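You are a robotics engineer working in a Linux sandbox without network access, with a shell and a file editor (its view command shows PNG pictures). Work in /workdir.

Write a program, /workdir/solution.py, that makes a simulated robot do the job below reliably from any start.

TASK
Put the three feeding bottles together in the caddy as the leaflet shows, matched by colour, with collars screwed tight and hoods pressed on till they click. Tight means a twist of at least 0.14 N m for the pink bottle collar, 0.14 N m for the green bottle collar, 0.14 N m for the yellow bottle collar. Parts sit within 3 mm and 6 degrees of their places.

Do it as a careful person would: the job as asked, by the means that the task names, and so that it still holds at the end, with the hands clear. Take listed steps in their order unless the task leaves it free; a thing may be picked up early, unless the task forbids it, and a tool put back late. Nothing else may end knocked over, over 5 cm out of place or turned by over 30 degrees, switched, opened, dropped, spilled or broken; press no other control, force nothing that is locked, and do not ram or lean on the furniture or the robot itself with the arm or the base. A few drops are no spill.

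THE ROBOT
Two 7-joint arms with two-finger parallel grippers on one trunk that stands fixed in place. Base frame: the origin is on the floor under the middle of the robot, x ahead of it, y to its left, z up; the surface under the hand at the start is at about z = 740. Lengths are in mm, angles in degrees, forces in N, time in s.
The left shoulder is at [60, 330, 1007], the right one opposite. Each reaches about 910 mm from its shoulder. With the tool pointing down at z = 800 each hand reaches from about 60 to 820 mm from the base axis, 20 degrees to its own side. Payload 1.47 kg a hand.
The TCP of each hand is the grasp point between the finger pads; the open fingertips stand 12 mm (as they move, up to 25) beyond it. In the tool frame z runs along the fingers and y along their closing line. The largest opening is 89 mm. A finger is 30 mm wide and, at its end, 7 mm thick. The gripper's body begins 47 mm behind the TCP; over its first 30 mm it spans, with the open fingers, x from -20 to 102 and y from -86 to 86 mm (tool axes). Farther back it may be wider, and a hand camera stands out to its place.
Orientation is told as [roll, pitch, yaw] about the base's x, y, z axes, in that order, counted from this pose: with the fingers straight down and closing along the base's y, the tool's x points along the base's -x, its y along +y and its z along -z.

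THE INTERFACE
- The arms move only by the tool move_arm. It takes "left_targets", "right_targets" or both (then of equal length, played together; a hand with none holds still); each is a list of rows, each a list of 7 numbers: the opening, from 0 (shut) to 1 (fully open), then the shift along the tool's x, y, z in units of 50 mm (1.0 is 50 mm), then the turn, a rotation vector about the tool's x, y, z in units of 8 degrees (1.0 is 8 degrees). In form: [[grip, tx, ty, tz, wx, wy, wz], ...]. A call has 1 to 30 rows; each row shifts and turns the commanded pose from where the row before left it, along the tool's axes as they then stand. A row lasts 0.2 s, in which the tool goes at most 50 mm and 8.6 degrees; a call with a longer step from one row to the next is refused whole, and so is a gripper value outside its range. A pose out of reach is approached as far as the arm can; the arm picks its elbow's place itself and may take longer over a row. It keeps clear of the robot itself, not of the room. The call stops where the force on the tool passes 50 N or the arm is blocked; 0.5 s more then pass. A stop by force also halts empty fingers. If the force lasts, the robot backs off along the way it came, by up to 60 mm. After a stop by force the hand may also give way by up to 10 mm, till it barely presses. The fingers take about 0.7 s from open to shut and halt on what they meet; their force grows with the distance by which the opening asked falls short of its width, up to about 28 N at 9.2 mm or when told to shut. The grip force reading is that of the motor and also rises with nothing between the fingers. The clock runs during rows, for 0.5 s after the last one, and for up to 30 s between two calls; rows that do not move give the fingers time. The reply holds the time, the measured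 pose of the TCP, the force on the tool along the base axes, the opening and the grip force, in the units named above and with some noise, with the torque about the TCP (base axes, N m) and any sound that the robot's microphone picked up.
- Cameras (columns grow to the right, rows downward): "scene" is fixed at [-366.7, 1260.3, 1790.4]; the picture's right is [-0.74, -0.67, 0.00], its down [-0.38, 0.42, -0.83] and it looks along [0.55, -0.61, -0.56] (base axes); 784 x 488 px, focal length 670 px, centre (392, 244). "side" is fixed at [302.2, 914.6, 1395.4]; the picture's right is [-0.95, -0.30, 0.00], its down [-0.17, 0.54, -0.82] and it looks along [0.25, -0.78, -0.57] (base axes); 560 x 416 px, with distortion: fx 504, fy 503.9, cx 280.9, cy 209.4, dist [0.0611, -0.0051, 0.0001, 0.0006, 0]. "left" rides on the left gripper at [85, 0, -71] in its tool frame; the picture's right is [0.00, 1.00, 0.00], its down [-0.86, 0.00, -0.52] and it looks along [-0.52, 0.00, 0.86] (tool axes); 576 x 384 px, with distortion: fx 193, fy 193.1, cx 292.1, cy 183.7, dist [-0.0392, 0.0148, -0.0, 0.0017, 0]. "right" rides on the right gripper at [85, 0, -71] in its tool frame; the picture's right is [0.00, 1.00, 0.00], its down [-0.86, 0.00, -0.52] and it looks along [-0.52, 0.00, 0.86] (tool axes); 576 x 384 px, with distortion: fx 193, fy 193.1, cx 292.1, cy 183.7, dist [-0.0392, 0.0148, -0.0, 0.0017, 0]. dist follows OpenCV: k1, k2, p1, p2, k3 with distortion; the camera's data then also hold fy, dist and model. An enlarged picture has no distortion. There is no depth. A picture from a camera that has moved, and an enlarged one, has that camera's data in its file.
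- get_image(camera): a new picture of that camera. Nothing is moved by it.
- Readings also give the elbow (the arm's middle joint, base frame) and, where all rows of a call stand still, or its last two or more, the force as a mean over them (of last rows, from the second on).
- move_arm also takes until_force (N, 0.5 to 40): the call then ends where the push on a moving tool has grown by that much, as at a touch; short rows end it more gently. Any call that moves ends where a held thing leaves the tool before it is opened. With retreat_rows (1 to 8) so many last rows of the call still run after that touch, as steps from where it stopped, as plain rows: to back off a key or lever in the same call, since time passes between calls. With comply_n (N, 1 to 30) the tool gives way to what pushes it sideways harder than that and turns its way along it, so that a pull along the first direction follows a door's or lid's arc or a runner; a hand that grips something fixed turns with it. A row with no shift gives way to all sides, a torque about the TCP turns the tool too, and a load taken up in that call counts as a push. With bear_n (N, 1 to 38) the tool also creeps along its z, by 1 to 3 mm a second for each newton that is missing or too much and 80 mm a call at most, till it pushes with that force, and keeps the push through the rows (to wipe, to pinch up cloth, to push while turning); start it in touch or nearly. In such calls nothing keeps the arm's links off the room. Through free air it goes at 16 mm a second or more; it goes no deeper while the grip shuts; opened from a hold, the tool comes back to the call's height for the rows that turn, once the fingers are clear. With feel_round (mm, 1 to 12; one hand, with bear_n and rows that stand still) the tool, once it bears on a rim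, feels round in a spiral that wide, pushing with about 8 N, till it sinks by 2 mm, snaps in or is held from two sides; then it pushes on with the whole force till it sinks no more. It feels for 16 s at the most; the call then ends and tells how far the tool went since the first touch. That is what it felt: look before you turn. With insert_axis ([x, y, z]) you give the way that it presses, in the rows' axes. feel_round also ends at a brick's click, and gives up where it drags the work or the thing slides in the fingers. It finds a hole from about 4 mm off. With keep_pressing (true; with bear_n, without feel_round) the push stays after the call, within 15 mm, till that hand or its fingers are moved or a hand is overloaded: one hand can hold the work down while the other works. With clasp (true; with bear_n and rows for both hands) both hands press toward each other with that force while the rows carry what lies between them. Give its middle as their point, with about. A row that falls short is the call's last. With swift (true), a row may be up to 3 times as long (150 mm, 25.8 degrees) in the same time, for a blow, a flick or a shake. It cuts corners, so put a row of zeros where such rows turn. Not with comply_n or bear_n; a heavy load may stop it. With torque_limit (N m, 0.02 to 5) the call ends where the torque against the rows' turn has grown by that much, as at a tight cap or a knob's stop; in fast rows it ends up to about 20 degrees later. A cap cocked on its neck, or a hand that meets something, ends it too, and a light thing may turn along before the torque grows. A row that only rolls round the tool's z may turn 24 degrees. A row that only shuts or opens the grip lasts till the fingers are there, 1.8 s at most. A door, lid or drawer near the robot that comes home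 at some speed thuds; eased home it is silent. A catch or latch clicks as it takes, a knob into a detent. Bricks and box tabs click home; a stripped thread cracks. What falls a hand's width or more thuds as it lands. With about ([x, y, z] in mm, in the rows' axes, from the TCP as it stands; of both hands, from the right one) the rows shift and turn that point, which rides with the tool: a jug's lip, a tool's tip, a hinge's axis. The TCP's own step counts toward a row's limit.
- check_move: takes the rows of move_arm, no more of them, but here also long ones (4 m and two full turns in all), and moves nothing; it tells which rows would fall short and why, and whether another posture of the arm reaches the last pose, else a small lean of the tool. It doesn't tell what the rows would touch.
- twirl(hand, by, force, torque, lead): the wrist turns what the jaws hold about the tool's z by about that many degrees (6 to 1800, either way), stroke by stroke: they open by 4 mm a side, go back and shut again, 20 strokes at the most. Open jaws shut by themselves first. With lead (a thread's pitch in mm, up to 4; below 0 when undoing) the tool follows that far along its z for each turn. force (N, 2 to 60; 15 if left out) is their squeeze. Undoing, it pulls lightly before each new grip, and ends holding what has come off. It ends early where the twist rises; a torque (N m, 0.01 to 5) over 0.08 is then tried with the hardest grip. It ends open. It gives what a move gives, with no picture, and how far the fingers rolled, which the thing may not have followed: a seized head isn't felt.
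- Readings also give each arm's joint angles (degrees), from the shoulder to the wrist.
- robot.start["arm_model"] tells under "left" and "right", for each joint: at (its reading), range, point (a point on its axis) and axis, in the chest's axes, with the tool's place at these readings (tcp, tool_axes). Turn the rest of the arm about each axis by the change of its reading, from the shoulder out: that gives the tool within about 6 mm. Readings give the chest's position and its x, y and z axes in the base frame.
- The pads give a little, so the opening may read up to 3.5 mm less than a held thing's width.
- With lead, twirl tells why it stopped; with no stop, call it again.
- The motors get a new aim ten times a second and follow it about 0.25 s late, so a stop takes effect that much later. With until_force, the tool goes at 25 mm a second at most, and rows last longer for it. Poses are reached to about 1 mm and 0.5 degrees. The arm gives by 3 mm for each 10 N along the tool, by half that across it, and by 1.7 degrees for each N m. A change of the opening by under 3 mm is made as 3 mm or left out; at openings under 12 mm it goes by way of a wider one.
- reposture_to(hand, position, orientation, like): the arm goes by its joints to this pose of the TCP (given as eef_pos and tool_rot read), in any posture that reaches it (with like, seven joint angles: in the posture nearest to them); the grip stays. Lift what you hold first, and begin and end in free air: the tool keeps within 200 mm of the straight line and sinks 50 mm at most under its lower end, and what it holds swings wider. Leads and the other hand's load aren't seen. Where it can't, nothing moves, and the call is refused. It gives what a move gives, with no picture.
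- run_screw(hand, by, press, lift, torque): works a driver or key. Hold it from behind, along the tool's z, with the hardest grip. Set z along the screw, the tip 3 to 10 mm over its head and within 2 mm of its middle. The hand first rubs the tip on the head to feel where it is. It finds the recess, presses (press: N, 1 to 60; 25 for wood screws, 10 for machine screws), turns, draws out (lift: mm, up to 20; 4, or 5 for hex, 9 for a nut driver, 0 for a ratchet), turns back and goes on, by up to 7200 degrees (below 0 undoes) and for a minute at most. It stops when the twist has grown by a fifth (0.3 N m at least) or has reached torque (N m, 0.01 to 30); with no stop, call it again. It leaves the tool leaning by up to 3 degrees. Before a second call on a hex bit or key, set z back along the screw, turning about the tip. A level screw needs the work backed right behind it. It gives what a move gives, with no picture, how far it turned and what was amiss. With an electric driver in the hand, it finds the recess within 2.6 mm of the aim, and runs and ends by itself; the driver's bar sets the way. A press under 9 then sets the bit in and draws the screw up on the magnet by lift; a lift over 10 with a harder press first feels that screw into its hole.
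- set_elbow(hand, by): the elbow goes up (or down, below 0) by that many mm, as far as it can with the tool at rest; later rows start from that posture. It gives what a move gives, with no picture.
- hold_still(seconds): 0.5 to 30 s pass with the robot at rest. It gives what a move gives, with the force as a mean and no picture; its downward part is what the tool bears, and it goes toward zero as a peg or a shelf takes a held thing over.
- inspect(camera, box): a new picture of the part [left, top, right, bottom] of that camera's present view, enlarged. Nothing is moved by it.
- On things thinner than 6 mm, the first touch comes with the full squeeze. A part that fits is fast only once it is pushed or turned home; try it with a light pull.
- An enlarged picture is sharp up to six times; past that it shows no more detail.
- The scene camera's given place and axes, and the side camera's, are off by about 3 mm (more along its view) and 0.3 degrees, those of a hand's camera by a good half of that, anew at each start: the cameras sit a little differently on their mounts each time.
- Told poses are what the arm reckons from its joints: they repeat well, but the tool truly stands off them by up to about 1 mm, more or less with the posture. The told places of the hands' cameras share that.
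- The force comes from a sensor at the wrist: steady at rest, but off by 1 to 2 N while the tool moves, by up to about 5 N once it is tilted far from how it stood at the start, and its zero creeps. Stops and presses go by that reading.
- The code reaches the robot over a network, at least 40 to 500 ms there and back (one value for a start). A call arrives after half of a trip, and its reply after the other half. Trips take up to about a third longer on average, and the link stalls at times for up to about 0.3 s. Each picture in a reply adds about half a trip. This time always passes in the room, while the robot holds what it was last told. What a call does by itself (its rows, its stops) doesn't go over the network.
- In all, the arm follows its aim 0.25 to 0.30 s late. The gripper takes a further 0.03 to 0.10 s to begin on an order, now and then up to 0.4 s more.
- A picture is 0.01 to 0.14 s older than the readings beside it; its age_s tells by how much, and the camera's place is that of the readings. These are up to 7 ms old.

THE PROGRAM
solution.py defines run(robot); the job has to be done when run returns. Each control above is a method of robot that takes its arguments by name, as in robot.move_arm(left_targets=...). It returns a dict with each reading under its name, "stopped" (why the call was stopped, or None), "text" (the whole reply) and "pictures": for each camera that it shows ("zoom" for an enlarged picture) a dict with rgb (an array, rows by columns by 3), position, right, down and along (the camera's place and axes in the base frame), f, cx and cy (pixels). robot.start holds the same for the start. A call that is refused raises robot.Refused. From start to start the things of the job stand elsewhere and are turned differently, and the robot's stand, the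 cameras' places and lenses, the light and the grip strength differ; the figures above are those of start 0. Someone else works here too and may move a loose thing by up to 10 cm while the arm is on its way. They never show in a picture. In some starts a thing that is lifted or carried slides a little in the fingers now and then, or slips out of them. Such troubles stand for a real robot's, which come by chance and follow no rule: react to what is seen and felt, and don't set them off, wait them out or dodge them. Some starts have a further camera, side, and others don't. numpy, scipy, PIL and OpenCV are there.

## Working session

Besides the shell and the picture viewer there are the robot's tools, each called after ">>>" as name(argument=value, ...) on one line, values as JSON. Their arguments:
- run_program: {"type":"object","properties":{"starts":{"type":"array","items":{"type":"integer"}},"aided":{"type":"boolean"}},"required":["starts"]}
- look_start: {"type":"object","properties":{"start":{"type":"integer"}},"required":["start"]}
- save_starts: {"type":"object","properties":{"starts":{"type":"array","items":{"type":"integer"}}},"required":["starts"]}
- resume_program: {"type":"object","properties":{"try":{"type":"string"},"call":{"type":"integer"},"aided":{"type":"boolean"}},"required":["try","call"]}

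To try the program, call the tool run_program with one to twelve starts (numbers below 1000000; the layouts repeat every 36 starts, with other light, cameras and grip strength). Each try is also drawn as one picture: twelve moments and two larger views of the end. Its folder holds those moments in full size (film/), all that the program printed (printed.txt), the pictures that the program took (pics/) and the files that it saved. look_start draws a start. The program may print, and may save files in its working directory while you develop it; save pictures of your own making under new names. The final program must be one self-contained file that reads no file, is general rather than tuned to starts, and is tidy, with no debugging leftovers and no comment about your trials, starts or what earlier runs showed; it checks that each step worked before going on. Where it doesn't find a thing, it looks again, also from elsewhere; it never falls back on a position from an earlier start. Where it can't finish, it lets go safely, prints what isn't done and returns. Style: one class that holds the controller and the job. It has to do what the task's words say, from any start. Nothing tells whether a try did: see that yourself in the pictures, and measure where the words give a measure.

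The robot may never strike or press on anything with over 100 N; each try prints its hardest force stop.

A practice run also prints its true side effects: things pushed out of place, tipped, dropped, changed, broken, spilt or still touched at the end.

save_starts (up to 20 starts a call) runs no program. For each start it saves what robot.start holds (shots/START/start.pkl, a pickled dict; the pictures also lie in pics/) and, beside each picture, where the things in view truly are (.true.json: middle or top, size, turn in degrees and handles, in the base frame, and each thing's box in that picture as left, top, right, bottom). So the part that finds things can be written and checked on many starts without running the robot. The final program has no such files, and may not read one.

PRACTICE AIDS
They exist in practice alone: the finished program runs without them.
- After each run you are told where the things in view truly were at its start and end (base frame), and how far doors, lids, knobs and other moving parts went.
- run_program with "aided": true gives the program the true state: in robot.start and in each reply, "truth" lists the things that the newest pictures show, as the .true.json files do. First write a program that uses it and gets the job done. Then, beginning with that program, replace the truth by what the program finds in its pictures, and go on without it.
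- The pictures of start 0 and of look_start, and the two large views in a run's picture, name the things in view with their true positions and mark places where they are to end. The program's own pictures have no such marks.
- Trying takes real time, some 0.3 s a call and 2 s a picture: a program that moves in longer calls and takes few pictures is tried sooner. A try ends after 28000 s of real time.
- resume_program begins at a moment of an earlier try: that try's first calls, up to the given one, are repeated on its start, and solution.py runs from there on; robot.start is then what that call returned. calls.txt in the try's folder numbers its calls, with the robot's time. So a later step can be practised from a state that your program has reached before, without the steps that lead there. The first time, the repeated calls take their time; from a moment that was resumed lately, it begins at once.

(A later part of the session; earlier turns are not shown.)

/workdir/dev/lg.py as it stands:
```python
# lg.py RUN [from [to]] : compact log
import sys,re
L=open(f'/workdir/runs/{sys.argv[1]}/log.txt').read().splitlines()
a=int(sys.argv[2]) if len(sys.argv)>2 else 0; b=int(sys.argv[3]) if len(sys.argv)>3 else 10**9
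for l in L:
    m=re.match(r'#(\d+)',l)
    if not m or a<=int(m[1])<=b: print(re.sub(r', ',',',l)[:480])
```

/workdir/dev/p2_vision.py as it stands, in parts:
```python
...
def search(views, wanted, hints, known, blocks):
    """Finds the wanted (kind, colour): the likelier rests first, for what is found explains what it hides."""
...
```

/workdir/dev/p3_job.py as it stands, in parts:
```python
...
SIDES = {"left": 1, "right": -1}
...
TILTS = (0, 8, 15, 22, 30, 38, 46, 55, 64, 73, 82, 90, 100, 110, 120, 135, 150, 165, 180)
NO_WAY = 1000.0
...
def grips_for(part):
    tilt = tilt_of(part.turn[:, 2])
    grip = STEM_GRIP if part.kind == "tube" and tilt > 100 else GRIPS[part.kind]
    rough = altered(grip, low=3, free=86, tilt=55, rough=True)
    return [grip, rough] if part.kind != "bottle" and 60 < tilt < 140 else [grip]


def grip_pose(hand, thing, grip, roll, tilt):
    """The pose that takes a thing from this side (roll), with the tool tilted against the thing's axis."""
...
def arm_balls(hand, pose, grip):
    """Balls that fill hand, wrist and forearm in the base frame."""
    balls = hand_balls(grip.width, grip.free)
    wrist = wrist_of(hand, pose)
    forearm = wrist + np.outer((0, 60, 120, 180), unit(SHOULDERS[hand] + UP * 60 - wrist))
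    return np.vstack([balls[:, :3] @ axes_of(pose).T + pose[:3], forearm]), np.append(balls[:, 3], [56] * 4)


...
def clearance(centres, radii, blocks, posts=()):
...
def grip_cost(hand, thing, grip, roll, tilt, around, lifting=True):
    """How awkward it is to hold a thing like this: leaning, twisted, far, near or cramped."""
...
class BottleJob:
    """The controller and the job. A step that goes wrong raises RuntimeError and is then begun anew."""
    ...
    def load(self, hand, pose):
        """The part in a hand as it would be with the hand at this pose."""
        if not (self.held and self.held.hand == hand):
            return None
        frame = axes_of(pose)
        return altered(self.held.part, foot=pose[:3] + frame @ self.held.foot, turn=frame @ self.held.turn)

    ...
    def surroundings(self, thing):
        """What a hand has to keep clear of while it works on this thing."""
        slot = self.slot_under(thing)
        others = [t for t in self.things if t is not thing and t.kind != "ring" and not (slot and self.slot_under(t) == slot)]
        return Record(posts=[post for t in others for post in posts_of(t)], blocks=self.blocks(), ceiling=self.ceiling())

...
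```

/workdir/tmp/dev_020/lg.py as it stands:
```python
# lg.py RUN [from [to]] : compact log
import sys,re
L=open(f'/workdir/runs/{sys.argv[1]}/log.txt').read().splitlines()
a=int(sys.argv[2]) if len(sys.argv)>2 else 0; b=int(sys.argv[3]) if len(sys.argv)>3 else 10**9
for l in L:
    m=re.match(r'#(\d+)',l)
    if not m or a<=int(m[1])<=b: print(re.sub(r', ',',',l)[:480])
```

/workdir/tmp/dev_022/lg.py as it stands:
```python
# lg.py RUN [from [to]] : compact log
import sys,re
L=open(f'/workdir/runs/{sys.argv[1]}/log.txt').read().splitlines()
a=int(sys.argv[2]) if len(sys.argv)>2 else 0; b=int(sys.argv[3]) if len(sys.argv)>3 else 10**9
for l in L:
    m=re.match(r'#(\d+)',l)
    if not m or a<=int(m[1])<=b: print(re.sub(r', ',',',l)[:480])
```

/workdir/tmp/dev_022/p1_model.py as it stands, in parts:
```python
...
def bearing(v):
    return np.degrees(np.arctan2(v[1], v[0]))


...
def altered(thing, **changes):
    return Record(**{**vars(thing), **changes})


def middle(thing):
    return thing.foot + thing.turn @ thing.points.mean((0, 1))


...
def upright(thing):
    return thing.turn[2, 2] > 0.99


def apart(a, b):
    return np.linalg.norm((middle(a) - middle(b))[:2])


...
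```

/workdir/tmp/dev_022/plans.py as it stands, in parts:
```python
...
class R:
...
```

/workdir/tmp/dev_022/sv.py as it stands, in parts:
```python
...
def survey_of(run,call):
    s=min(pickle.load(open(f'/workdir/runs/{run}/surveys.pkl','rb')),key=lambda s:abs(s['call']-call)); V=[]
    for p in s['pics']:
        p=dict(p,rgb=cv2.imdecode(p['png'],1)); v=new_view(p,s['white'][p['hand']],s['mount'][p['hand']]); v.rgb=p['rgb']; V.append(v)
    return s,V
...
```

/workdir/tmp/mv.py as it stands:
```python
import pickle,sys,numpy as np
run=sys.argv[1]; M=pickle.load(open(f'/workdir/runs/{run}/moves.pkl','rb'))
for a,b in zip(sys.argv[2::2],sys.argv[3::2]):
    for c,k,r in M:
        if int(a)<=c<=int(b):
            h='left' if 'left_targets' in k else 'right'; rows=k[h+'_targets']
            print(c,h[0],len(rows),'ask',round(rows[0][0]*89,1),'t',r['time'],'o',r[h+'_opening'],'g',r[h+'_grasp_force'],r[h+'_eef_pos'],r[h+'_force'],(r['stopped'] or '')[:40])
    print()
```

View /workdir/tmp/m.png

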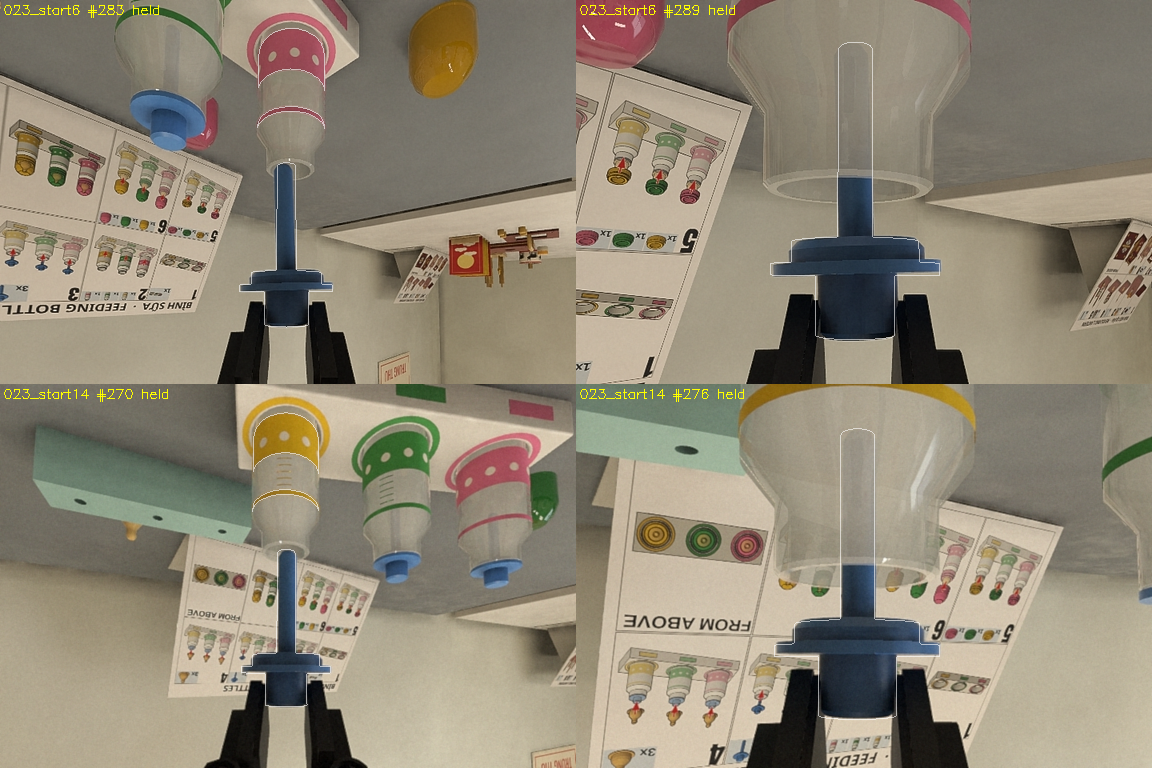

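```bash
cd /workdir && cat > tmp/why.py <<'E'
import sys,time; sys.path.insert(0,'/workdir/dev')
from sv import *
from plans import R
run,call,kind=sys.argv[1],int(sys.argv[2]),sys.argv[3]
s,V=survey_of(run,call); j=BottleJob(R(load(0))); j.things=[altered(t) for t in s['things']]; j.fixtures=s['blocks'][:-1]
part=[t for t in j.things if t.kind==kind and not t.slot and not upright(t)][0]
print(middle(part).round(),bearing(part.turn[:,2]),[(t.kind,t.foot.round().tolist()) for t in j.things if t.kind in ('ring',) or (not t.slot and 0<apart(t,part)<150)], [b.corners.mean(0).round() for b in s['blocks']])
around=j.surroundings(part)
for grip in grips_for(part):
    out=[]
    for hand in SIDES:
        for tilt in {sg*t for t in TILTS for sg in (1,-1) if t<=grip.tilt}:
            for roll in bearing(part.turn[2])+np.arange(-180,180,15):
                c0=grip_cost(hand,part,grip,roll,tilt,Record(posts=[],blocks=[],ceiling=around.ceiling))
                if c0<NO_WAY:
                    pose=grip_pose(hand,part,grip,roll,tilt); C,Rr=arm_balls(hand,pose,grip); Rr=Rr*np.where(Rr>20,1.2,1)
                    g=[clearance(c[None],r,around.blocks,around.posts) for c,r in zip(C,Rr)]; k=int(np.argmin(g))
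                    out.append((round(min(g),1),hand,tilt,round(c0),pose[3:].round().tolist(),C[k].round().tolist(),round(Rr[k])))
    out.sort(reverse=True); print(grip,len(out))
    for o in out[:4]: print('  ',o)
E
python tmp/why.py 023_start13 324 teat; grep -n "DROP teat" -A6 runs/023_start10/log.txt | cut -c1-120 | grep -v "now\|repost"; python tmp/why.py 023_start10 800 teat;  python tmp/why.py 023_start17 185 bottle
```

```text
[597.   7. 752.] 61.98869290524922 [('ring', [398.0, 83.0, 770.0]), ('ring', [489.0, 78.0, 770.0]), ('ring', [584.0, 73.0, 770.0])] [array([ 550., -122.,  751.]), array([832., 208., 826.]), array([490.,  78., 740.])]
namespace(shut=21, tilt=120, rough=False, low=5.5, width=25, free=48) 19
   (np.float64(-4.3), 'right', -120, 17, [5.0, 10.0, -118.0], [579.0, 33.0, 753.0], 4)
   (np.float64(-4.3), 'left', -120, 8, [5.0, 10.0, -118.0], [579.0, 33.0, 753.0], 4)
   (np.float64(-14.6), 'right', 120, 5, [5.0, 10.0, 62.0], [619.0, 70.0, 856.0], 31)
   (np.float64(-14.6), 'left', 120, 9, [5.0, 10.0, 62.0], [619.0, 70.0, 856.0], 31)
namespace(shut=21, tilt=55, rough=True, low=3, width=25, free=86) 404
   (np.float64(4.1), 'right', -8, 8, [0.0, 8.0, -90.0], [614.0, 23.0, 750.0], 4)
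   (np.float64(4.1), 'left', -8, 8, [0.0, 8.0, -90.0], [614.0, 23.0, 750.0], 4)
   (np.float64(-2.7), 'right', 0, 4, [-0.0, -0.0, -90.0], [597.0, 22.0, 838.0], 29)
   (np.float64(-2.7), 'left', 0, 2, [-0.0, -0.0, -90.0], [597.0, 22.0, 838.0], 29)
325:#734 DROP teat [723.2, -118.0, 939.7] 6 t 1596.20
326-#735    >> ['heard: thud, thud']
327-#735 PRINT Setback: dropped on purpose
328-#736    >> ['right hand out of reach, approached as far as the arm can: row 1 (row 1: the arm is stretched; short by
329-#737    >> ['right hand out of reach, approached as far as the arm can: row 1 (row 1: the arm is stretched; short by
[ 582. -180.  752.] 27.110347857949538 [('ring', [521.0, 57.0, 770.0]), ('ring', [537.0, -36.0, 770.0]), ('ring', [554.0, -130.0, 770.0]), ('collar', [508.0, -282.0, 740.0])] [array([ 650., -270.,  751.]), array([910., -60., 826.]), array([537., -37., 740.])]
namespace(shut=21, tilt=120, rough=False, low=5.5, width=25, free=48) 5
   (np.float64(-20.9), 'right', 82, 25, [-24.0, -12.0, 27.0], [579.0, -150.0, 753.0], 4)
   (np.float64(-22.9), 'right', 90, 15, [-17.0, -9.0, 27.0], [578.0, -144.0, 841.0], 29)
   (np.float64(-23.5), 'right', 110, 1, [1.0, 0.0, 27.0], [553.0, -157.0, 841.0], 29)
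   (np.float64(-24.1), 'right', 120, 3, [10.0, 5.0, 27.0], [567.0, -150.0, 843.0], 29)
namespace(shut=21, tilt=55, rough=True, low=3, width=25, free=86) 323
   (np.float64(-11.1), 'right', -8, 7, [-4.0, 7.0, -60.0], [589.0, -158.0, 750.0], 4)
   (np.float64(-11.5), 'right', 38, 37, [-33.0, 19.0, 150.0], [576.0, -157.0, 762.0], 4)
   (np.float64(-11.5), 'right', 38, 27, [-27.0, 27.0, 135.0], [582.0, -156.0, 762.0], 4)
   (np.float64(-11.6), 'right', 46, 33, [-33.0, 33.0, 135.0], [630.0, -229.0, 809.0], 29)
[653. -78. 767.] -97.594084206977 [('ring', [564.0, 118.0, 770.0]), ('ring', [560.0, 22.0, 770.0]), ('ring', [555.0, -72.0, 770.0]), ('tube', [772.0, -166.0, 740.0])] [array([ 700., -220.,  751.]), array([961., -74., 826.]), array([560.,  23., 740.])]
namespace(shut=0, tilt=110, rough=False, low=65, width=54, free=74) 45
   (np.float64(-4.8), 'right', 82, 29, [-14.0, 10.0, -99.0], [711.0, -111.0, 800.0], 13)
   (np.float64(-4.8), 'right', -82, 27, [-14.0, 10.0, 81.0], [711.0, -111.0, 800.0], 13)
   (np.float64(-6.4), 'right', 64, 15, [3.0, 26.0, -98.0], [570.0, -102.0, 829.0], 13)
   (np.float64(-6.4), 'right', -64, 13, [3.0, 26.0, 82.0], [570.0, -102.0, 829.0], 13)
```

```bash
cd /workdir && python dev/lg.py 023_start6 828 900 | grep -v "survey\|now\|repost\|rack\|leaf" | cut -c1-230;  python tmp/mv.py 023_start6 858 866
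```

```text
#831   pick teat yellow [720.6,130.3,758.9] d 0.46 0.91 1990 ERR [-0.9,-2.9,1.1] 108
#832 width 23.20 4.00 [-0.0,-0.5,-0.7]
#833 LOST teat foot [717.5,132.4,857.7] from [729.5,149.3,772.0] t 1901.50
#833 PRINT Setback: a part has slipped out of the fingers
#857 SURVEY t 1943.30 7 of 7
#857       teat yellow [722.0,136.0,759.0] tilt 108 to 73 ([(0.7,0),(0.84,108)],0.84,109) ERR [-0.3,-1.8,1.1] 108
#858 PLAN teat yellow -> ([670.0,361.0,759.0],108) leftROUGH 8 120.85 [721.9,136.2,758.9] 108 [5.7,-5.7,-45.0] [3.4,7.2,64.9] t 1943.30
#860   rests teat 108 73 0.93 [(0.73,0,0),(0.93,109,70)] (array([-1.26,-2.37, 1.1 ]),108)
#860   pick teat yellow [719.9,136.0,758.9] d 1.11 0.93 1085 ERR [-1.3,-2.4,1.1] 108
#864   pick teat yellow [720.6,135.9,758.9] d 0.73 0.91 2203 ERR [-0.6,-2.5,1.1] 108
#865    >> ['stops so far: 1,the hardest at 50 N','stopped in row 1 (left hand): the force on the tool passed its limit at 50 N (the readings are from after the stop); t
#866    >> ['stops so far: 1,the hardest at 50 N']
#867    >> ['stops so far: 1,the hardest at 50 N']
#868    >> ['stops so far: 1,the hardest at 50 N']
#869    >> ['stops so far: 1,the hardest at 50 N']
#870    >> ['stops so far: 1,the hardest at 50 N']
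#871    >> ['stops so far: 1,the hardest at 50 N']
#873    >> ['stops so far: 1,the hardest at 50 N']
#875    >> ['stops so far: 1,the hardest at 50 N']
#877    >> ['stops so far: 1,the hardest at 50 N']
#879    >> ['stops so far: 1,the hardest at 50 N']
#880    >> ['stops so far: 1,the hardest at 50 N']
#882    >> ['stops so far: 1,the hardest at 50 N']
#884    >> ['stops so far: 1,the hardest at 50 N']
#886    >> ['stops so far: 1,the hardest at 50 N']
#888    >> ['stops so far: 1,the hardest at 50 N']
#888 SURVEY t 2023.60 7 of 7
#888       teat yellow [737.0,133.0,759.0] tilt 109 to 74 ([(0.7,0),(0.84,109)],0.84,109) ERR [-0.8,-2.6,1.1] 108
#889 PLAN teat yellow -> ([665.0,346.0,759.0],109) leftROUGH 22 158.45 [736.7,133.3,758.9] 109 [22.0,-0.0,-0.0] [9.7,19.8,63.9] t 2023.60
#890    >> ['stops so far: 1,the hardest at 50 N']
#891   rests teat 109 74 0.92 [(0.68,0,0),(0.92,109,70)] (array([-0.67,-2.75, 1.1 ]),108)
#891   pick teat yellow [735.8,133.6,758.9] d 0.38 0.92 998 ERR [-0.5,-2.7,1.1] 108
#893    >> ['stops so far: 1,the hardest at 50 N']
#894    >> ['stops so far: 1,the hardest at 50 N']
#895   pick teat yellow [736.1,133.8,758.9] d 0.38 0.92 1934 ERR [-0.1,-2.5,1.1] 108
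#896    >> ['stops so far: 1,the hardest at 50 N']
#896 width 23.20 8.30 [-0.1,-0.4,-0.8]
#897 LOST teat foot [733.6,135.8,867.2] from [743.1,153.2,772.9] t 2057.30
#897 PRINT Setback: a part has slipped out of the fingers
#898    >> ['stops so far: 1,the hardest at 50 N']
#899    >> ['stops so far: 1,the hardest at 50 N']
#900    >> ['stops so far: 1,the hardest at 50 N']
859 l 13 ask 86.0 t 1973.2 o 85.9 g 0.0 [727.9, 154.8, 965.7] [-0.1, 0.2, 0.3] 
862 l 10 ask 86.0 t 1978.3 o 85.9 g 0.1 [727.5, 153.9, 812.4] [0.0, 0.3, 0.2] 
863 l 6 ask 86.0 t 1981.0 o 85.9 g 0.1 [727.5, 153.8, 769.7] [0.1, 0.2, 0.2] 
865 l 1 ask 21.0 t 1983.6 o 26.0 g 13.5 [730.7, 151.5, 779.4] [3.0, -1.3, 4.9] stopped in row 1 (left hand): the force 
866 l 1 ask 70.0 t 1985.5 o 69.8 g 0.1 [730.2, 151.7, 779.2] [-0.1, 0.4, 0.3] 
```

```bash
cd /workdir; grep -n "PLAN teat\|width\|LOST\|Setback" runs/023_start14/log.txt | sed -n '/PLAN teat/,$p' | head -40 | cut -c1-200
```

```text
329:#729 PLAN teat yellow -> yellow right 0 0.90 [451.8, -168.3, 740.0] 0 [0.0, 0.0, 52.4] [0.0, 0.0, 41.0] t 1575.60
332:#736 width 22.00 10.10 [0.9, -0.5, 0.1]
348:#776 PLAN teat yellow -> green left 0 2.51 [361.8, -241.6, 740.0] 0 [0.0, -0.0, -32.2] [0.0, -0.0, -28.7] t 1641.20
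351:#783 width 22.80 5.30 [1.1, -0.4, -0.0]
354:#786 PRINT Setback: dropped on purpose
364:#809 PLAN teat yellow -> pink right 8 4.81 [689.0, -105.9, 740.0] 0 [8.0, 0.6, 4.6] [4.4, 6.7, 56.3] t 1694.40
367:#816 width 22.40 11.00 [0.5, -0.3, -0.1]
373:#830 PLAN teat yellow -> ([580.0, 236.0, 759.0], 109) leftROUGH 0 6.72 [365.6, -264.7, 758.9] 108 [-0.0, -0.0, -135.0] [0.0, 0.0, 4.2] t 1751.30
377:#838 width 24.40 10.90 [-1.0, -1.6, 0.4]
387:#866 PLAN teat yellow -> ([580.0, 236.0, 759.0], 109) left -110 96.81 [578.4, 239.9, 758.9] 109 [-1.0, 0.0, -1.6] [-1.0, 0.2, -10.2] t 1820.70
391:#874 width 22.40 3.60 [1.0, -0.5, 0.6]
401:#902 PLAN teat yellow -> ([609.0, 113.0, 759.0], 109) left -100 114.62 [579.4, 235.8, 758.9] 109 [8.9, -1.3, -8.2] [8.4, -3.3, -21.6] t 1902.40
405:#909 width 21.20 17.80 [0.7, -0.3, 0.0]
407:#910 LOST teat foot [580.7, 236.2, 819.9] from [556.7, 240.5, 770.1] t 1934.00
408:#910 PRINT Setback: a part has slipped out of the fingers
420:#935 PLAN teat yellow -> ([580.0, 236.0, 759.0], 109) left -110 131.71 [580.9, 235.1, 758.9] 109 [-1.0, 0.1, -5.7] [-1.0, 0.2, -10.2] t 1972.20
424:#943 width 20.40 24.70 [0.9, -1.4, 1.2]
425:#943 PRINT Setback: the fingers have not got the teat
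435:#967 PLAN teat yellow -> ([580.0, 236.0, 759.0], 109) left -100 149.86 [580.9, 234.9, 758.9] 109 [9.0, -0.7, -4.3] [8.9, -1.6, -10.2] t 2036.60
439:#975 width 22.40 5.70 [1.3, -1.0, 1.1]
449:#1003 PLAN teat yellow -> ([580.0, 236.0, 759.0], 109) left -90 164.53 [576.6, 235.5, 758.9] 109 [18.7, -3.5, -10.7] [18.7, -3.4, -10.2] t 2115.30
453:#1010 width 20.80 17.10 [-0.2, -0.2, 0.5]
454:#1010 PRINT Setback: the fingers have not got the teat
468:#1036 PLAN teat yellow -> ([580.0, 236.0, 759.0], 109) left -110 181.61 [576.9, 234.7, 758.9] 109 [-1.0, 0.2, -11.6] [-1.0, 0.2, -10.2] t 2185.30
472:#1043 width 20.00 23.50 [0.7, -0.2, 0.2]
473:#1043 PRINT Setback: the fingers have not got the teat
483:#1067 PLAN teat yellow -> ([580.0, 268.0, 759.0], 109) leftROUGH 8 199.53 [577.0, 235.7, 758.9] 109 [7.7, -2.1, -15.0] [7.8, -1.7, -12.1] t 2247.20
487:#1075 width 25.20 15.30 [1.5, -1.2, 0.4]
497:#1103 PLAN teat yellow -> ([585.0, 133.0, 752.0], 40) left -82 187.50 [578.6, 265.9, 758.9] 109 [26.7, -4.1, -8.7] [16.7, -38.5, 113.4] t 2323.40
501:#1110 width 21.20 9.20 [0.7, 0.5, 0.0]
503:#1111 LOST teat foot [580.1, 265.5, 801.1] from [551.6, 270.4, 770.8] t 2353.90
504:#1111 PRINT Setback: a part has slipped out of the fingers
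514:#1135 PLAN teat yellow -> ([585.0, 133.0, 752.0], 40) left -82 207.73 [578.7, 265.1, 758.9] 109 [26.5, -5.0, -10.7] [16.7, -38.5, 113.4] t 2393.10
518:#1143 width 22.40 5.50 [0.5, -1.6, 0.0]
527:#1171 PLAN teat yellow -> green left 8 4.00 [586.9, 130.7, 740.0] 0 [7.5, -2.8, -20.7] [7.0, -3.8, -28.7] t 2478.20
530:#1178 width 20.00 23.10 [0.1, -0.2, -0.1]
531:#1178 PRINT Setback: the fingers have not got the teat
542:#1203 PLAN teat yellow -> green left 0 5.00 [587.1, 131.3, 740.0] 0 [0.0, -0.0, -20.7] [0.0, -0.0, -28.7] t 2540.80
545:#1211 width 24.40 0.00 [0.5, -1.8, -0.0]
554:#1230 width 50.40 27.60 [-1.3, -1.4, -0.5]
```

```bash
cd /workdir && grep -n "PLAN teat\|width\|LOST\|Setback" runs/023_start6/log.txt | sed -n '/DROP teat/,$p;/#79/,$p' | head -22 | cut -c1-200; python dev/lg.py 023_start7 345 372 | cut -c1-200 | head -30
```

```text
364:#791 PLAN teat yellow -> green right 15 9.55 [758.6, -155.6, 740.0] 0 [14.6, 3.6, 14.0] [10.8, 10.4, 43.8] t 1797.20
367:#799 width 23.60 7.50 [-0.1, 1.8, 0.7]
370:#802 PRINT Setback: dropped on purpose
380:#825 PLAN teat yellow -> ([665.0, 346.0, 759.0], 109) leftROUGH 15 13.67 [722.0, 130.4, 758.9] 109 [14.5, -3.9, -15.0] [10.4, 10.8, 46.2] t 1857.00
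384:#832 width 23.20 4.00 [-0.0, -0.5, -0.7]
386:#833 LOST teat foot [717.5, 132.4, 857.7] from [729.5, 149.3, 772.0] t 1901.50
387:#833 PRINT Setback: a part has slipped out of the fingers
399:#858 PLAN teat yellow -> ([670.0, 361.0, 759.0], 108) leftROUGH 8 120.85 [721.9, 136.2, 758.9] 108 [5.7, -5.7, -45.0] [3.4, 7.2, 64.9] t 1943.30
404:#865 PRINT Setback: the left arm has been stopped (stopped in row 1 (left hand): the force on the tool passed its limit at 50 N (the readings are from after the stop); the commanded pose is now th
427:#889 PLAN teat yellow -> ([665.0, 346.0, 759.0], 109) leftROUGH 22 158.45 [736.7, 133.3, 758.9] 109 [22.0, -0.0, -0.0] [9.7, 19.8, 63.9] t 2023.60
435:#896 width 23.20 8.30 [-0.1, -0.4, -0.8]
437:#897 LOST teat foot [733.6, 135.8, 867.2] from [743.1, 153.2, 772.9] t 2057.30
438:#897 PRINT Setback: a part has slipped out of the fingers
464:#922 PLAN teat yellow -> ([636.0, 359.0, 752.0], 40) left 90 152.70 [739.9, 137.0, 758.9] 109 [0.3, -19.0, 91.0] [49.9, 2.5, 2.9] t 2102.60
473:#930 width 22.90 6.10 [0.3, -0.0, 1.2]
502:#959 PLAN teat yellow -> green left 0 0.00 [634.6, 357.3, 740.0] 0 [0.0, 0.0, 2.7] [0.0, -0.0, -24.6] t 2196.20
510:#967 width 22.90 5.50 [2.1, 1.6, -0.4]
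530:#985 width 50.80 27.70 [0.8, -0.0, 0.6]
614:#1053 width 50.80 27.60 [-0.4, 0.4, 0.8]
716:#1139 width 50.80 27.40 [0.3, -1.5, -0.7]
832:#1232 width 48.40 6.70 [1.0, 0.9, 0.6]
870:#1263 width 48.70 7.60 [2.1, 1.2, -0.2]
#345 touch [0.2,-1.0,8.9] [0.2,0.0,-0.1]
#348 touch [3.2,-0.8,8.1] [0.2,0.0,0.0]
#351 touch [2.1,2.6,10.3] [0.0,-0.2,0.3]
#354 touch [0.4,3.1,10.1] [0.4,-0.1,0.7]
#357 touch [-2.2,2.2,10.3] [0.4,0.0,0.4]
#360 touch [-3.7,1.0,10.5] [0.2,0.0,0.5]
#363 touch [-2.1,-1.3,10.2] [0.1,0.0,0.0]
#366 touch [0.1,-2.2,8.7] [0.2,0.1,0.2]
#369 touch [2.5,-2.1,10.3] [0.2,0.2,0.6]
#372 touch [0.6,0.4,9.2] [0.2,0.2,0.2]
#372 PRINT Setback: the collar of the green bottle does not go in
```

```bash
cd /workdir && python dev/lg.py 023_start7 315 344 | cut -c1-200 | head -30;  python dev/lg.py 023_start7 373 425 | grep -v "now\|repost\|rack\|leaf\|turn" | cut -c1-200 | head -30; python dev/looks.py 023_start7 $(grep "held collar" runs/023_start7/log.txt | head -4 | sed 's/^#\([0-9]*\).*/\1/')
```

```text
#316   pick collar green [477.4,-286.8,740.0] d 1.62 0.94 1473 ERR [-2.6,1.2,0.0] 0
#320   pick collar green [478.5,-285.8,740.0] d 1.48 0.84 1491 ERR [-1.5,2.2,0.0] 0
#322 width 50.90 27.50 [1.1,0.5,-0.5]
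#325   held collar d [0.0,0.0,-0.0] tilt 0.20 0.80 0.80 1491 o 50.90 ERR [1.0,1.5,0.1] 0
#325   place bottle green [450.3,15.8,746.0] d 0.84 0.73 618 ERR [-1.7,0.8,0.5] 0
#329   held collar d [0.0,0.0,0.7] tilt 0.20 0.85 0.85 1467 o 50.90 ERR [0.5,0.9,-0.2] 0
#330 touch [0.4,-0.2,10.5] [0.1,-0.1,0.5]
#333 touch [1.8,0.9,9.6] [0.2,-0.2,0.5]
#336 touch [0.2,2.5,10.4] [0.1,0.2,0.0]
#339 touch [-0.8,1.6,10.5] [0.1,-0.3,0.5]
#342 touch [-1.7,-1.2,10.3] [0.0,-0.1,0.5]
#399 SURVEY t 651.50 6 of 6
#399   survey teat yellow [444.1,109.9,869.5] d 1.28 0.89 5157 ERR [-0.9,-0.1,0.5] 0
#399   survey teat yellow [449.0,15.7,869.5] d 1.34 0.89 7839 ERR [-1.0,0.7,0.5] 0
#399   survey teat yellow [455.7,-80.7,869.5] d 0.29 0.89 6256 ERR [-1.3,0.3,0.5] 0
#400 PLAN collar yellow -> yellow right 0 2.25 [473.4,-181.0,740.0] 0 [0.0,-0.0,-55.2] [0.0,0.0,32.2] t 651.50
#402   pick collar yellow [475.3,-181.5,740.0] d 1.91 0.89 1476 ERR [0.3,-0.5,0.0] 0
#406   pick collar yellow [476.2,-182.4,740.0] d 1.29 0.83 1502 ERR [1.2,-1.4,0.0] 0
#407 width 50.90 27.90 [0.8,-0.5,-0.2]
#410   held collar d [0.0,0.0,0.4] tilt 0.32 0.70 0.71 1504 o 50.90 ERR [1.2,1.1,-0.3] 0
#410   place bottle yellow [455.4,-79.5,746.0] d 1.10 0.77 606 ERR [-1.6,0.5,0.5] 0
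#416   held collar d [0.0,0.0,0.9] tilt 0.32 0.69 0.69 1505 o 50.90 ERR [1.6,1.0,-0.8] 0
#417 touch [0.8,0.4,10.6] [0.1,-0.1,0.4]
#420 touch [1.6,0.1,10.3] [0.2,-0.1,0.0]
#423 touch [-0.2,1.7,10.2] [0.0,-0.2,0.4]
```

View /workdir/tmp/m.png

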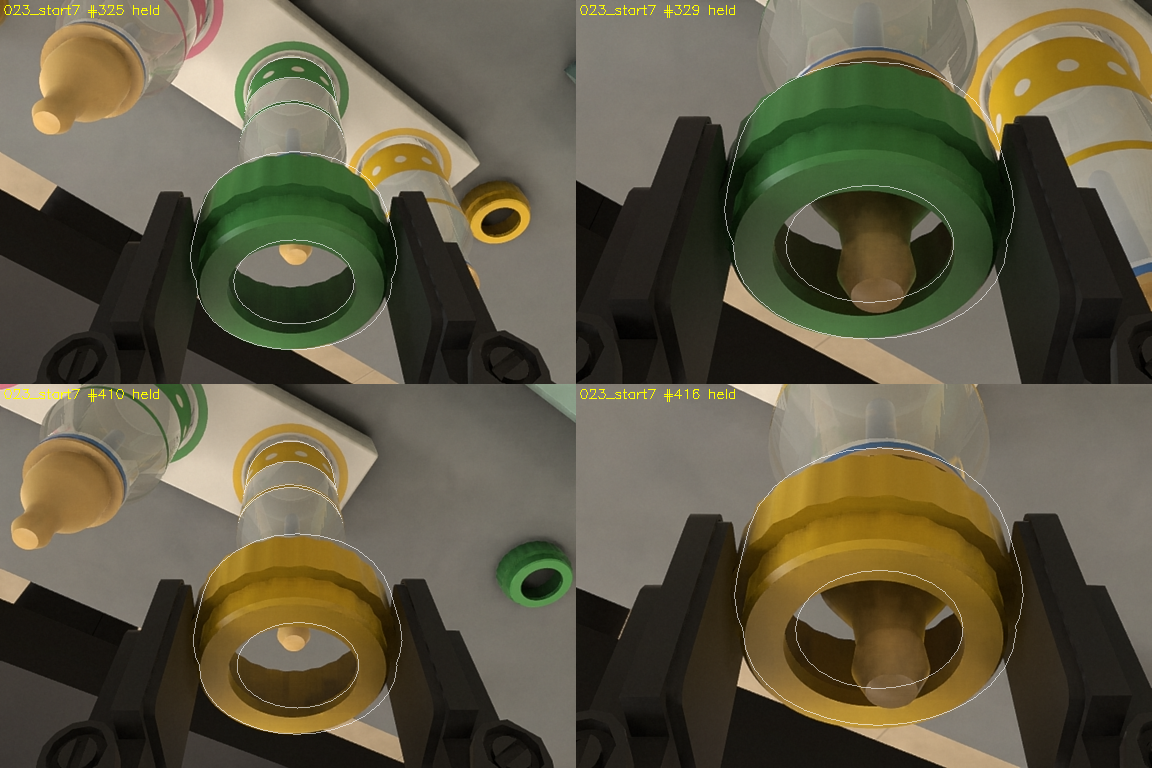

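```bash
cd /workdir && cat > dev/touches.py <<'E'
import sys,glob,re,collections
kind=sys.argv[1]
for d in sorted(sum((glob.glob(f'/workdir/runs/{p}*') for p in sys.argv[2:]),[])):
    try: L=open(d+'/log.txt').read().splitlines()
    except OSError: continue
    cur=None; out=[]
    for l in L:
        if 'PLAN' in l: cur=l.split()[2]; out.append([cur,[],None,None])
        elif ' touch ' in l: out[-1][1].append(eval(re.search(r'touch (\[[^\]]*\])',l).group(1)))
        elif '  held ' in l and 'ERR' in l: out[-1][2]=eval(re.search(r'ERR (\[[^\]]*\])',l).group(1))
        elif '  place ' in l and 'ERR' in l and not out[-1][1]: out[-1][3]=eval(re.search(r'ERR (\[[^\]]*\])',l).group(1))
    S=[]
    for k,T,h,p in out:
        if k==kind and T:
            e=f"({p[0]-h[0]:.1f},{p[1]-h[1]:.1f})" if h and p else ''
            S.append(e+(f"{T[0][2]}" if len(T)==1 else f" {T[0][2]} n={len(T)} last={T[-1]}".replace(', ',',')))
    if S: print(d.split('/')[-1][1:],' | '.join(S))
E
python dev/touches.py collar 020 022 023; python dev/lg.py 023_start7 417 450 | grep touch | cut -c1-40 | tr '\n' ' '
```

```text
#417 touch [0.8,0.4,10.6] [0.1,-0.1,0.4] #420 touch [1.6,0.1,10.3] [0.2,-0.1,0.0] #423 touch [-0.2,1.7,10.2] [0.0,-0.2,0.4 #426 touch [-1.3,1.0,10.1] [0.1,-0.1,0.3 #429 touch [-1.4,-0.6,10.0] [0.0,0.0,0.0 #432 touch [0.2,-1.2,9.0] [0.1,-0.1,0.0] #435 touch [3.2,-0.2,9.9] [0.2,0.0,-0.1] #438 touch [1.9,2.3,10.2] [0.0,0.1,0.8] #441 touch [0.5,3.6,10.8] [0.1,0.0,-0.3] #444 touch [-1.8,1.7,9.9] [0.4,-0.2,0.0] #447 touch [-3.0,0.1,9.7] [-0.1,-0.1,-0. #450 touch [-2.4,-1.9,10.2] [0.0,0.1,-0. Traceback (most recent call last):
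  File "/workdir/dev/touches.py", line 9, in <module>
    elif ' touch ' in l: out[-1][1].append(eval(re.search(r'touch (\[[^\]]*\])',l).group(1)))
                                                ^^^^^^^^^^^^^^^^^^^^^^^^^^^^^^^^^^^^^^^^
AttributeError: 'NoneType' object has no attribute 'group'
```

```bash
cd /workdir && sed -i "s/elif ' touch ' in l:/elif ' touch [' in l:/" dev/touches.py; python dev/touches.py collar 020 022 023; echo; python dev/touches.py teat 023; echo;  python dev/touches.py tube 023; echo; python dev/touches.py hood 022 023; python dev/touches.py bottle 023
```

```text
22_start24 (-0.8,1.4) 10.5 n=7 last=[3.0,-0.1,0.5] | (-1.7,1.3) 9.9 n=6 last=[0.3,-1.5,2.8] | (-1.6,1.0) 10.0 n=6 last=[1.4,-0.9,0.2]
22_start29 (-0.3,-1.0)0.5 | (-0.7,-1.0)0.4 | (-1.3,0.3) 7.8 n=2 last=[2.3,-0.4,0.7]
22_start31 (-0.4,-0.4)0.2 | (-2.4,1.0) 6.4 n=2 last=[2.3,-0.2,-3.7] | (-2.3,0.4) 10.0 n=2 last=[2.1,-0.2,0.9]
22_start8 (-1.7,0.1) 9.8 n=2 last=[1.7,0.5,4.0] | (-2.1,0.1) 10.0 n=2 last=[0.5,-0.5,0.6] | (-2.1,-0.1) 10.5 n=2 last=[2.0,0.2,0.2]
23_start14 (-1.4,-0.3) 9.5 n=2 last=[1.6,0.6,-0.1] | (-1.6,-0.1) 7.3 n=3 last=[0.6,1.6,0.4] | (-0.9,-0.7)3.4
23_start6 (-0.9,-0.7) 9.4 n=2 last=[1.6,-0.3,0.4] | (0.2,-0.6)0.6 | (-1.5,-1.2) 10.5 n=8 last=[2.6,2.2,5.8]
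23_start7 (-2.2,-0.1) 10.5 n=15 last=[0.6,0.4,9.2] | (-3.2,-0.5) 10.6 n=15 last=[-0.5,-0.0,2.6] | (-2.7,0.4)3.5 | (-1.1,0.4)0.5

23_start10 (-1.0,1.3)9.9 | (-1.6,-0.7)8.7
23_start13 (-1.4,0.9)10.7 | (-0.1,-0.8)11.4
23_start14 (-2.5,4.7) 15.1 n=9 last=[0.4,2.9,11.3] | (0.0,0.1)9.4 | (-1.2,0.0)10.6
23_start6 (-1.1,-0.2)9.9 | (2.0,2.0) 15.5 n=7 last=[3.8,0.3,6.4] | (-1.9,-0.8)10.1
23_start7 (-1.1,0.4)11.0 | (-2.2,0.8) 12.2 n=2 last=[1.8,0.1,10.3] | (-1.3,0.4) 12.5 n=2 last=[2.4,0.5,-0.6]

23_start10 (-0.1,0.2)-0.0 | (0.1,0.1)-0.1 | (-1.2,-1.3)0.9
23_start13 (-0.1,1.2)0.2 | (1.1,-0.4)0.2 | (0.0,-0.9)1.5
23_start14 (0.0,-0.3)0.1 | (-0.3,0.3)0.2 | (2.5,-7.7)2.4
23_start15 (0.6,-0.5)0.1 | (-0.3,-1.2)0.2
23_start6 (1.1,0.4)-0.1 | (-0.1,-0.5)0.3 | (-5.8,-6.4)-0.4
23_start7 (-0.2,1.0)0.0 | (0.1,-0.6)0.2 | (0.6,-0.6)2.0
23_start9 (0.8,1.1)0.1 | (0.5,0.1)0.4

22_start24 (-1.3,1.9) 4.6 n=5 last=[-0.0,-0.6,-0.6] | (-0.4,0.4)-0.5
22_start29 -0.4 | -0.7 | (0.5,-0.8)-0.4
22_start31 (-2.0,0.6)-0.2 | (0.5,-0.7)-0.7 | (13.5,-4.4)-4.2
22_start8 (-0.7,-0.4)-0.9 | (1.1,-1.0)-0.7 | (-0.6,-0.6)-0.5
23_start14 (-0.3,0.4)-0.5 | (-0.2,1.0)-0.7 | (-0.9,-1.4)-0.2
23_start6 (-0.1,-0.8)-0.7 | (0.7,-0.5)-0.3
23_start7 (-1.0,0.2)-0.5 | (-0.8,0.5)-0.8 | (-0.1,0.6)-0.6
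23_start10 (0.4,0.0)0.1 | (0.3,-0.4)-0.3 | (0.1,-0.1)0.1
23_start13 (-0.7,-0.4)0.0 | (-0.4,-0.5)0.1 | (1.4,2.5)0.8
23_start14 (-0.8,0.4)0.3 | (-0.1,0.0)0.2 | (-0.4,0.8)-0.1
23_start15 (0.6,-0.5)-0.1 | (0.1,0.4)-0.1 | (-0.1,-0.1)0.1
23_start17 (0.8,-0.5)0.3 | (-0.6,0.0)0.0
23_start6 (-1.3,-0.9)-0.1 | (-2.5,-1.0)0.4 | (-0.3,1.5)1.3
23_start7 (-0.7,-0.5)0.2 | (-0.5,-0.4)0.0 | (0.1,-0.2)0.2
23_start9 (-0.2,0.0)0.0 | (-1.2,-0.4)0.9 | (1.4,0.2)0.9
```

```bash
cd /workdir && grep -n "touch\|PLAN teat\|width\|held teat\|place teat\|place tube" runs/023_start13/log.txt | sed -n '/PLAN teat/,$p' | head -16 | cut -c1-130; python - <<'E'
import re,glob,numpy as np,collections
# biases in the tool's heading frame
G=collections.defaultdict(list)
for d in sorted(glob.glob('/workdir/runs/02[23]*')):
    L=open(d+'/log.txt').read().splitlines(); h=None
    for l in L:
        if 'PLAN' in l:
            kind=l.split()[2]; v=re.findall(r'\[([^\]]*)\]',l); put=eval(v[-1]); h=np.radians(put[2]); lean=np.hypot(*put[:2]); touched=False; stood=re.search(r'\] 0 \[',l)
        elif ' touch [' in l: touched=True
        elif h is not None and stood and 'ERR' in l and ('  held ' in l or '  place ' in l or '  pick ' in l):
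            e=eval(re.search(r'ERR (\[[^\]]*\])',l).group(1))
            if np.hypot(*e[:2])>5: continue
            tag=l.split()[1]+' '+l.split()[2]+(' after' if touched else '')
            if tag.startswith('pick'): continue
            G[kind,tag].append((e[0]*np.cos(h)+e[1]*np.sin(h),-e[0]*np.sin(h)+e[1]*np.cos(h),e[2],e[0],e[1]))
for k,v in sorted(G.items()): print(k,len(v),'tool frame',np.mean(v,0)[:3].round(2),np.std(v,0)[:2].round(2),'base',np.mean(v,0)[3:].round(2),np.std(v,0)[3:].round(2))
E
```

```text
121:#251 PLAN teat yellow -> green left 0 0.00 [385.3, -123.2, 740.0] 0 [0.0, -0.0, -54.3] [0.0, -0.0, -30.3] t 547.20
124:#258 width 23.60 7.80 [-0.3, -0.9, -0.1]
125:#261   held teat d [0.0, 0.0, -0.4] tilt 0.32 0.81 0.81 879 o 23.60 ERR [0.9, -0.8, -0.4] 0
126:#261   place tube blue [489.3, 78.3, 817.0] d 1.94 0.93 797 ERR [-0.7, 0.3, 0.2] 0
127:#264   held teat d [0.0, 0.0, 0.4] tilt 0.36 0.81 0.81 883 o 23.60 ERR [0.7, -0.6, -0.6] 0
128:#265 touch [0.9, -0.5, 10.7] [0.9, 0.3, -0.6]
129:#268   place teat yellow [489.4, 77.9, 869.5] d 0.44 0.93 975 ERR [-0.6, -0.1, 0.5] 0
130:#270 PLAN teat yellow -> pink right 0 2.41 [624.8, -23.4, 740.0] 0 [0.0, -0.0, -16.5] [0.0, 0.0, 50.8] t 579.70
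133:#278 width 23.60 7.50 [-1.0, 0.7, -0.1]
134:#281   held teat d [0.0, 0.0, -0.1] tilt 0.00 0.85 0.85 873 o 23.60 ERR [0.6, 0.3, 0.7] 0
135:#281   place tube blue [397.6, 82.7, 817.0] d 0.58 0.93 1021 ERR [1.6, -0.3, 0.2] 0
136:#285   held teat d [0.0, 0.0, 0.9] tilt 0.00 0.83 0.84 881 o 23.60 ERR [1.7, 0.5, -0.3] 0
137:#286 touch [0.1, -0.0, 11.4] [0.6, -1.5, -0.5]
138:#289   place teat yellow [397.2, 82.0, 869.5] d 0.79 0.94 975 ERR [1.2, 0.0, 0.5] 0
139:#291 PLAN teat yellow -> yellow left 8 17.88 [497.6, -126.0, 740.0] 0 [8.0, -0.2, -1.2] [7.2, -3.5, -26.1] t 617.20
142:#299 width 23.60 6.60 [2.8, -0.1, 1.0]
('bottle', 'held bottle') 80 tool frame [ 0.27 -0.21 -0.02] [0.58 0.53] base [ 0.08 -0.36] [0.55 0.55]
('bottle', 'place bottle after') 40 tool frame [ 0.4  -0.29  0.5 ] [0.49 0.76] base [ 0.15 -0.52] [0.64 0.61]
('bottle', 'place ring') 40 tool frame [-0.   -0.48  0.  ] [0.77 0.84] base [-0.24 -0.51] [0.94 0.59]
('collar', 'held collar') 44 tool frame [ 1.04 -0.2  -0.22] [0.51 0.52] base [0.75 0.05] [0.53 0.89]
('collar', 'place bottle') 22 tool frame [-0.35  0.09  0.5 ] [0.51 1.23] base [-0.78 -0.  ] [0.6  0.97]
('collar', 'place collar after') 21 tool frame [0.14 0.11 0.  ] [0.54 1.07] base [-0.31  0.13] [0.65 0.96]
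('hood', 'held hood') 32 tool frame [ 0.36 -0.25 -0.25] [0.7  0.51] base [ 0.18 -0.3 ] [0.61 0.66]
('hood', 'place collar') 17 tool frame [ 0.01 -0.12  0.  ] [0.62 0.85] base [-0.17 -0.17] [0.68 0.78]
('hood', 'place hood after') 16 tool frame [ 1.09 -0.1   0.  ] [0.6  0.69] base [ 0.71 -0.15] [0.59 1.07]
('teat', 'held teat') 54 tool frame [ 0.97 -0.04 -0.06] [0.78 0.61] base [0.7  0.01] [0.73 0.96]
('teat', 'place teat after') 26 tool frame [-0.11  0.15  0.31] [0.4  0.93] base [-0.3  0.1] [0.62 0.76]
('teat', 'place tube') 26 tool frame [-0.22  0.26  0.05] [0.63 1.02] base [-0.52  0.13] [0.87 0.73]
('tube', 'held tube') 52 tool frame [-0.02 -0.03 -0.08] [0.58 0.79] base [-0.16 -0.01] [0.74 0.62]
('tube', 'place bottle') 26 tool frame [ 0.23 -0.02  0.5 ] [0.83 1.  ] base [0.02 0.03] [1.04 0.81]
('tube', 'place tube after') 26 tool frame [-0.05 -0.04  0.2 ] [0.53 1.04] base [-0.17 -0.02] [0.86 0.77]
```

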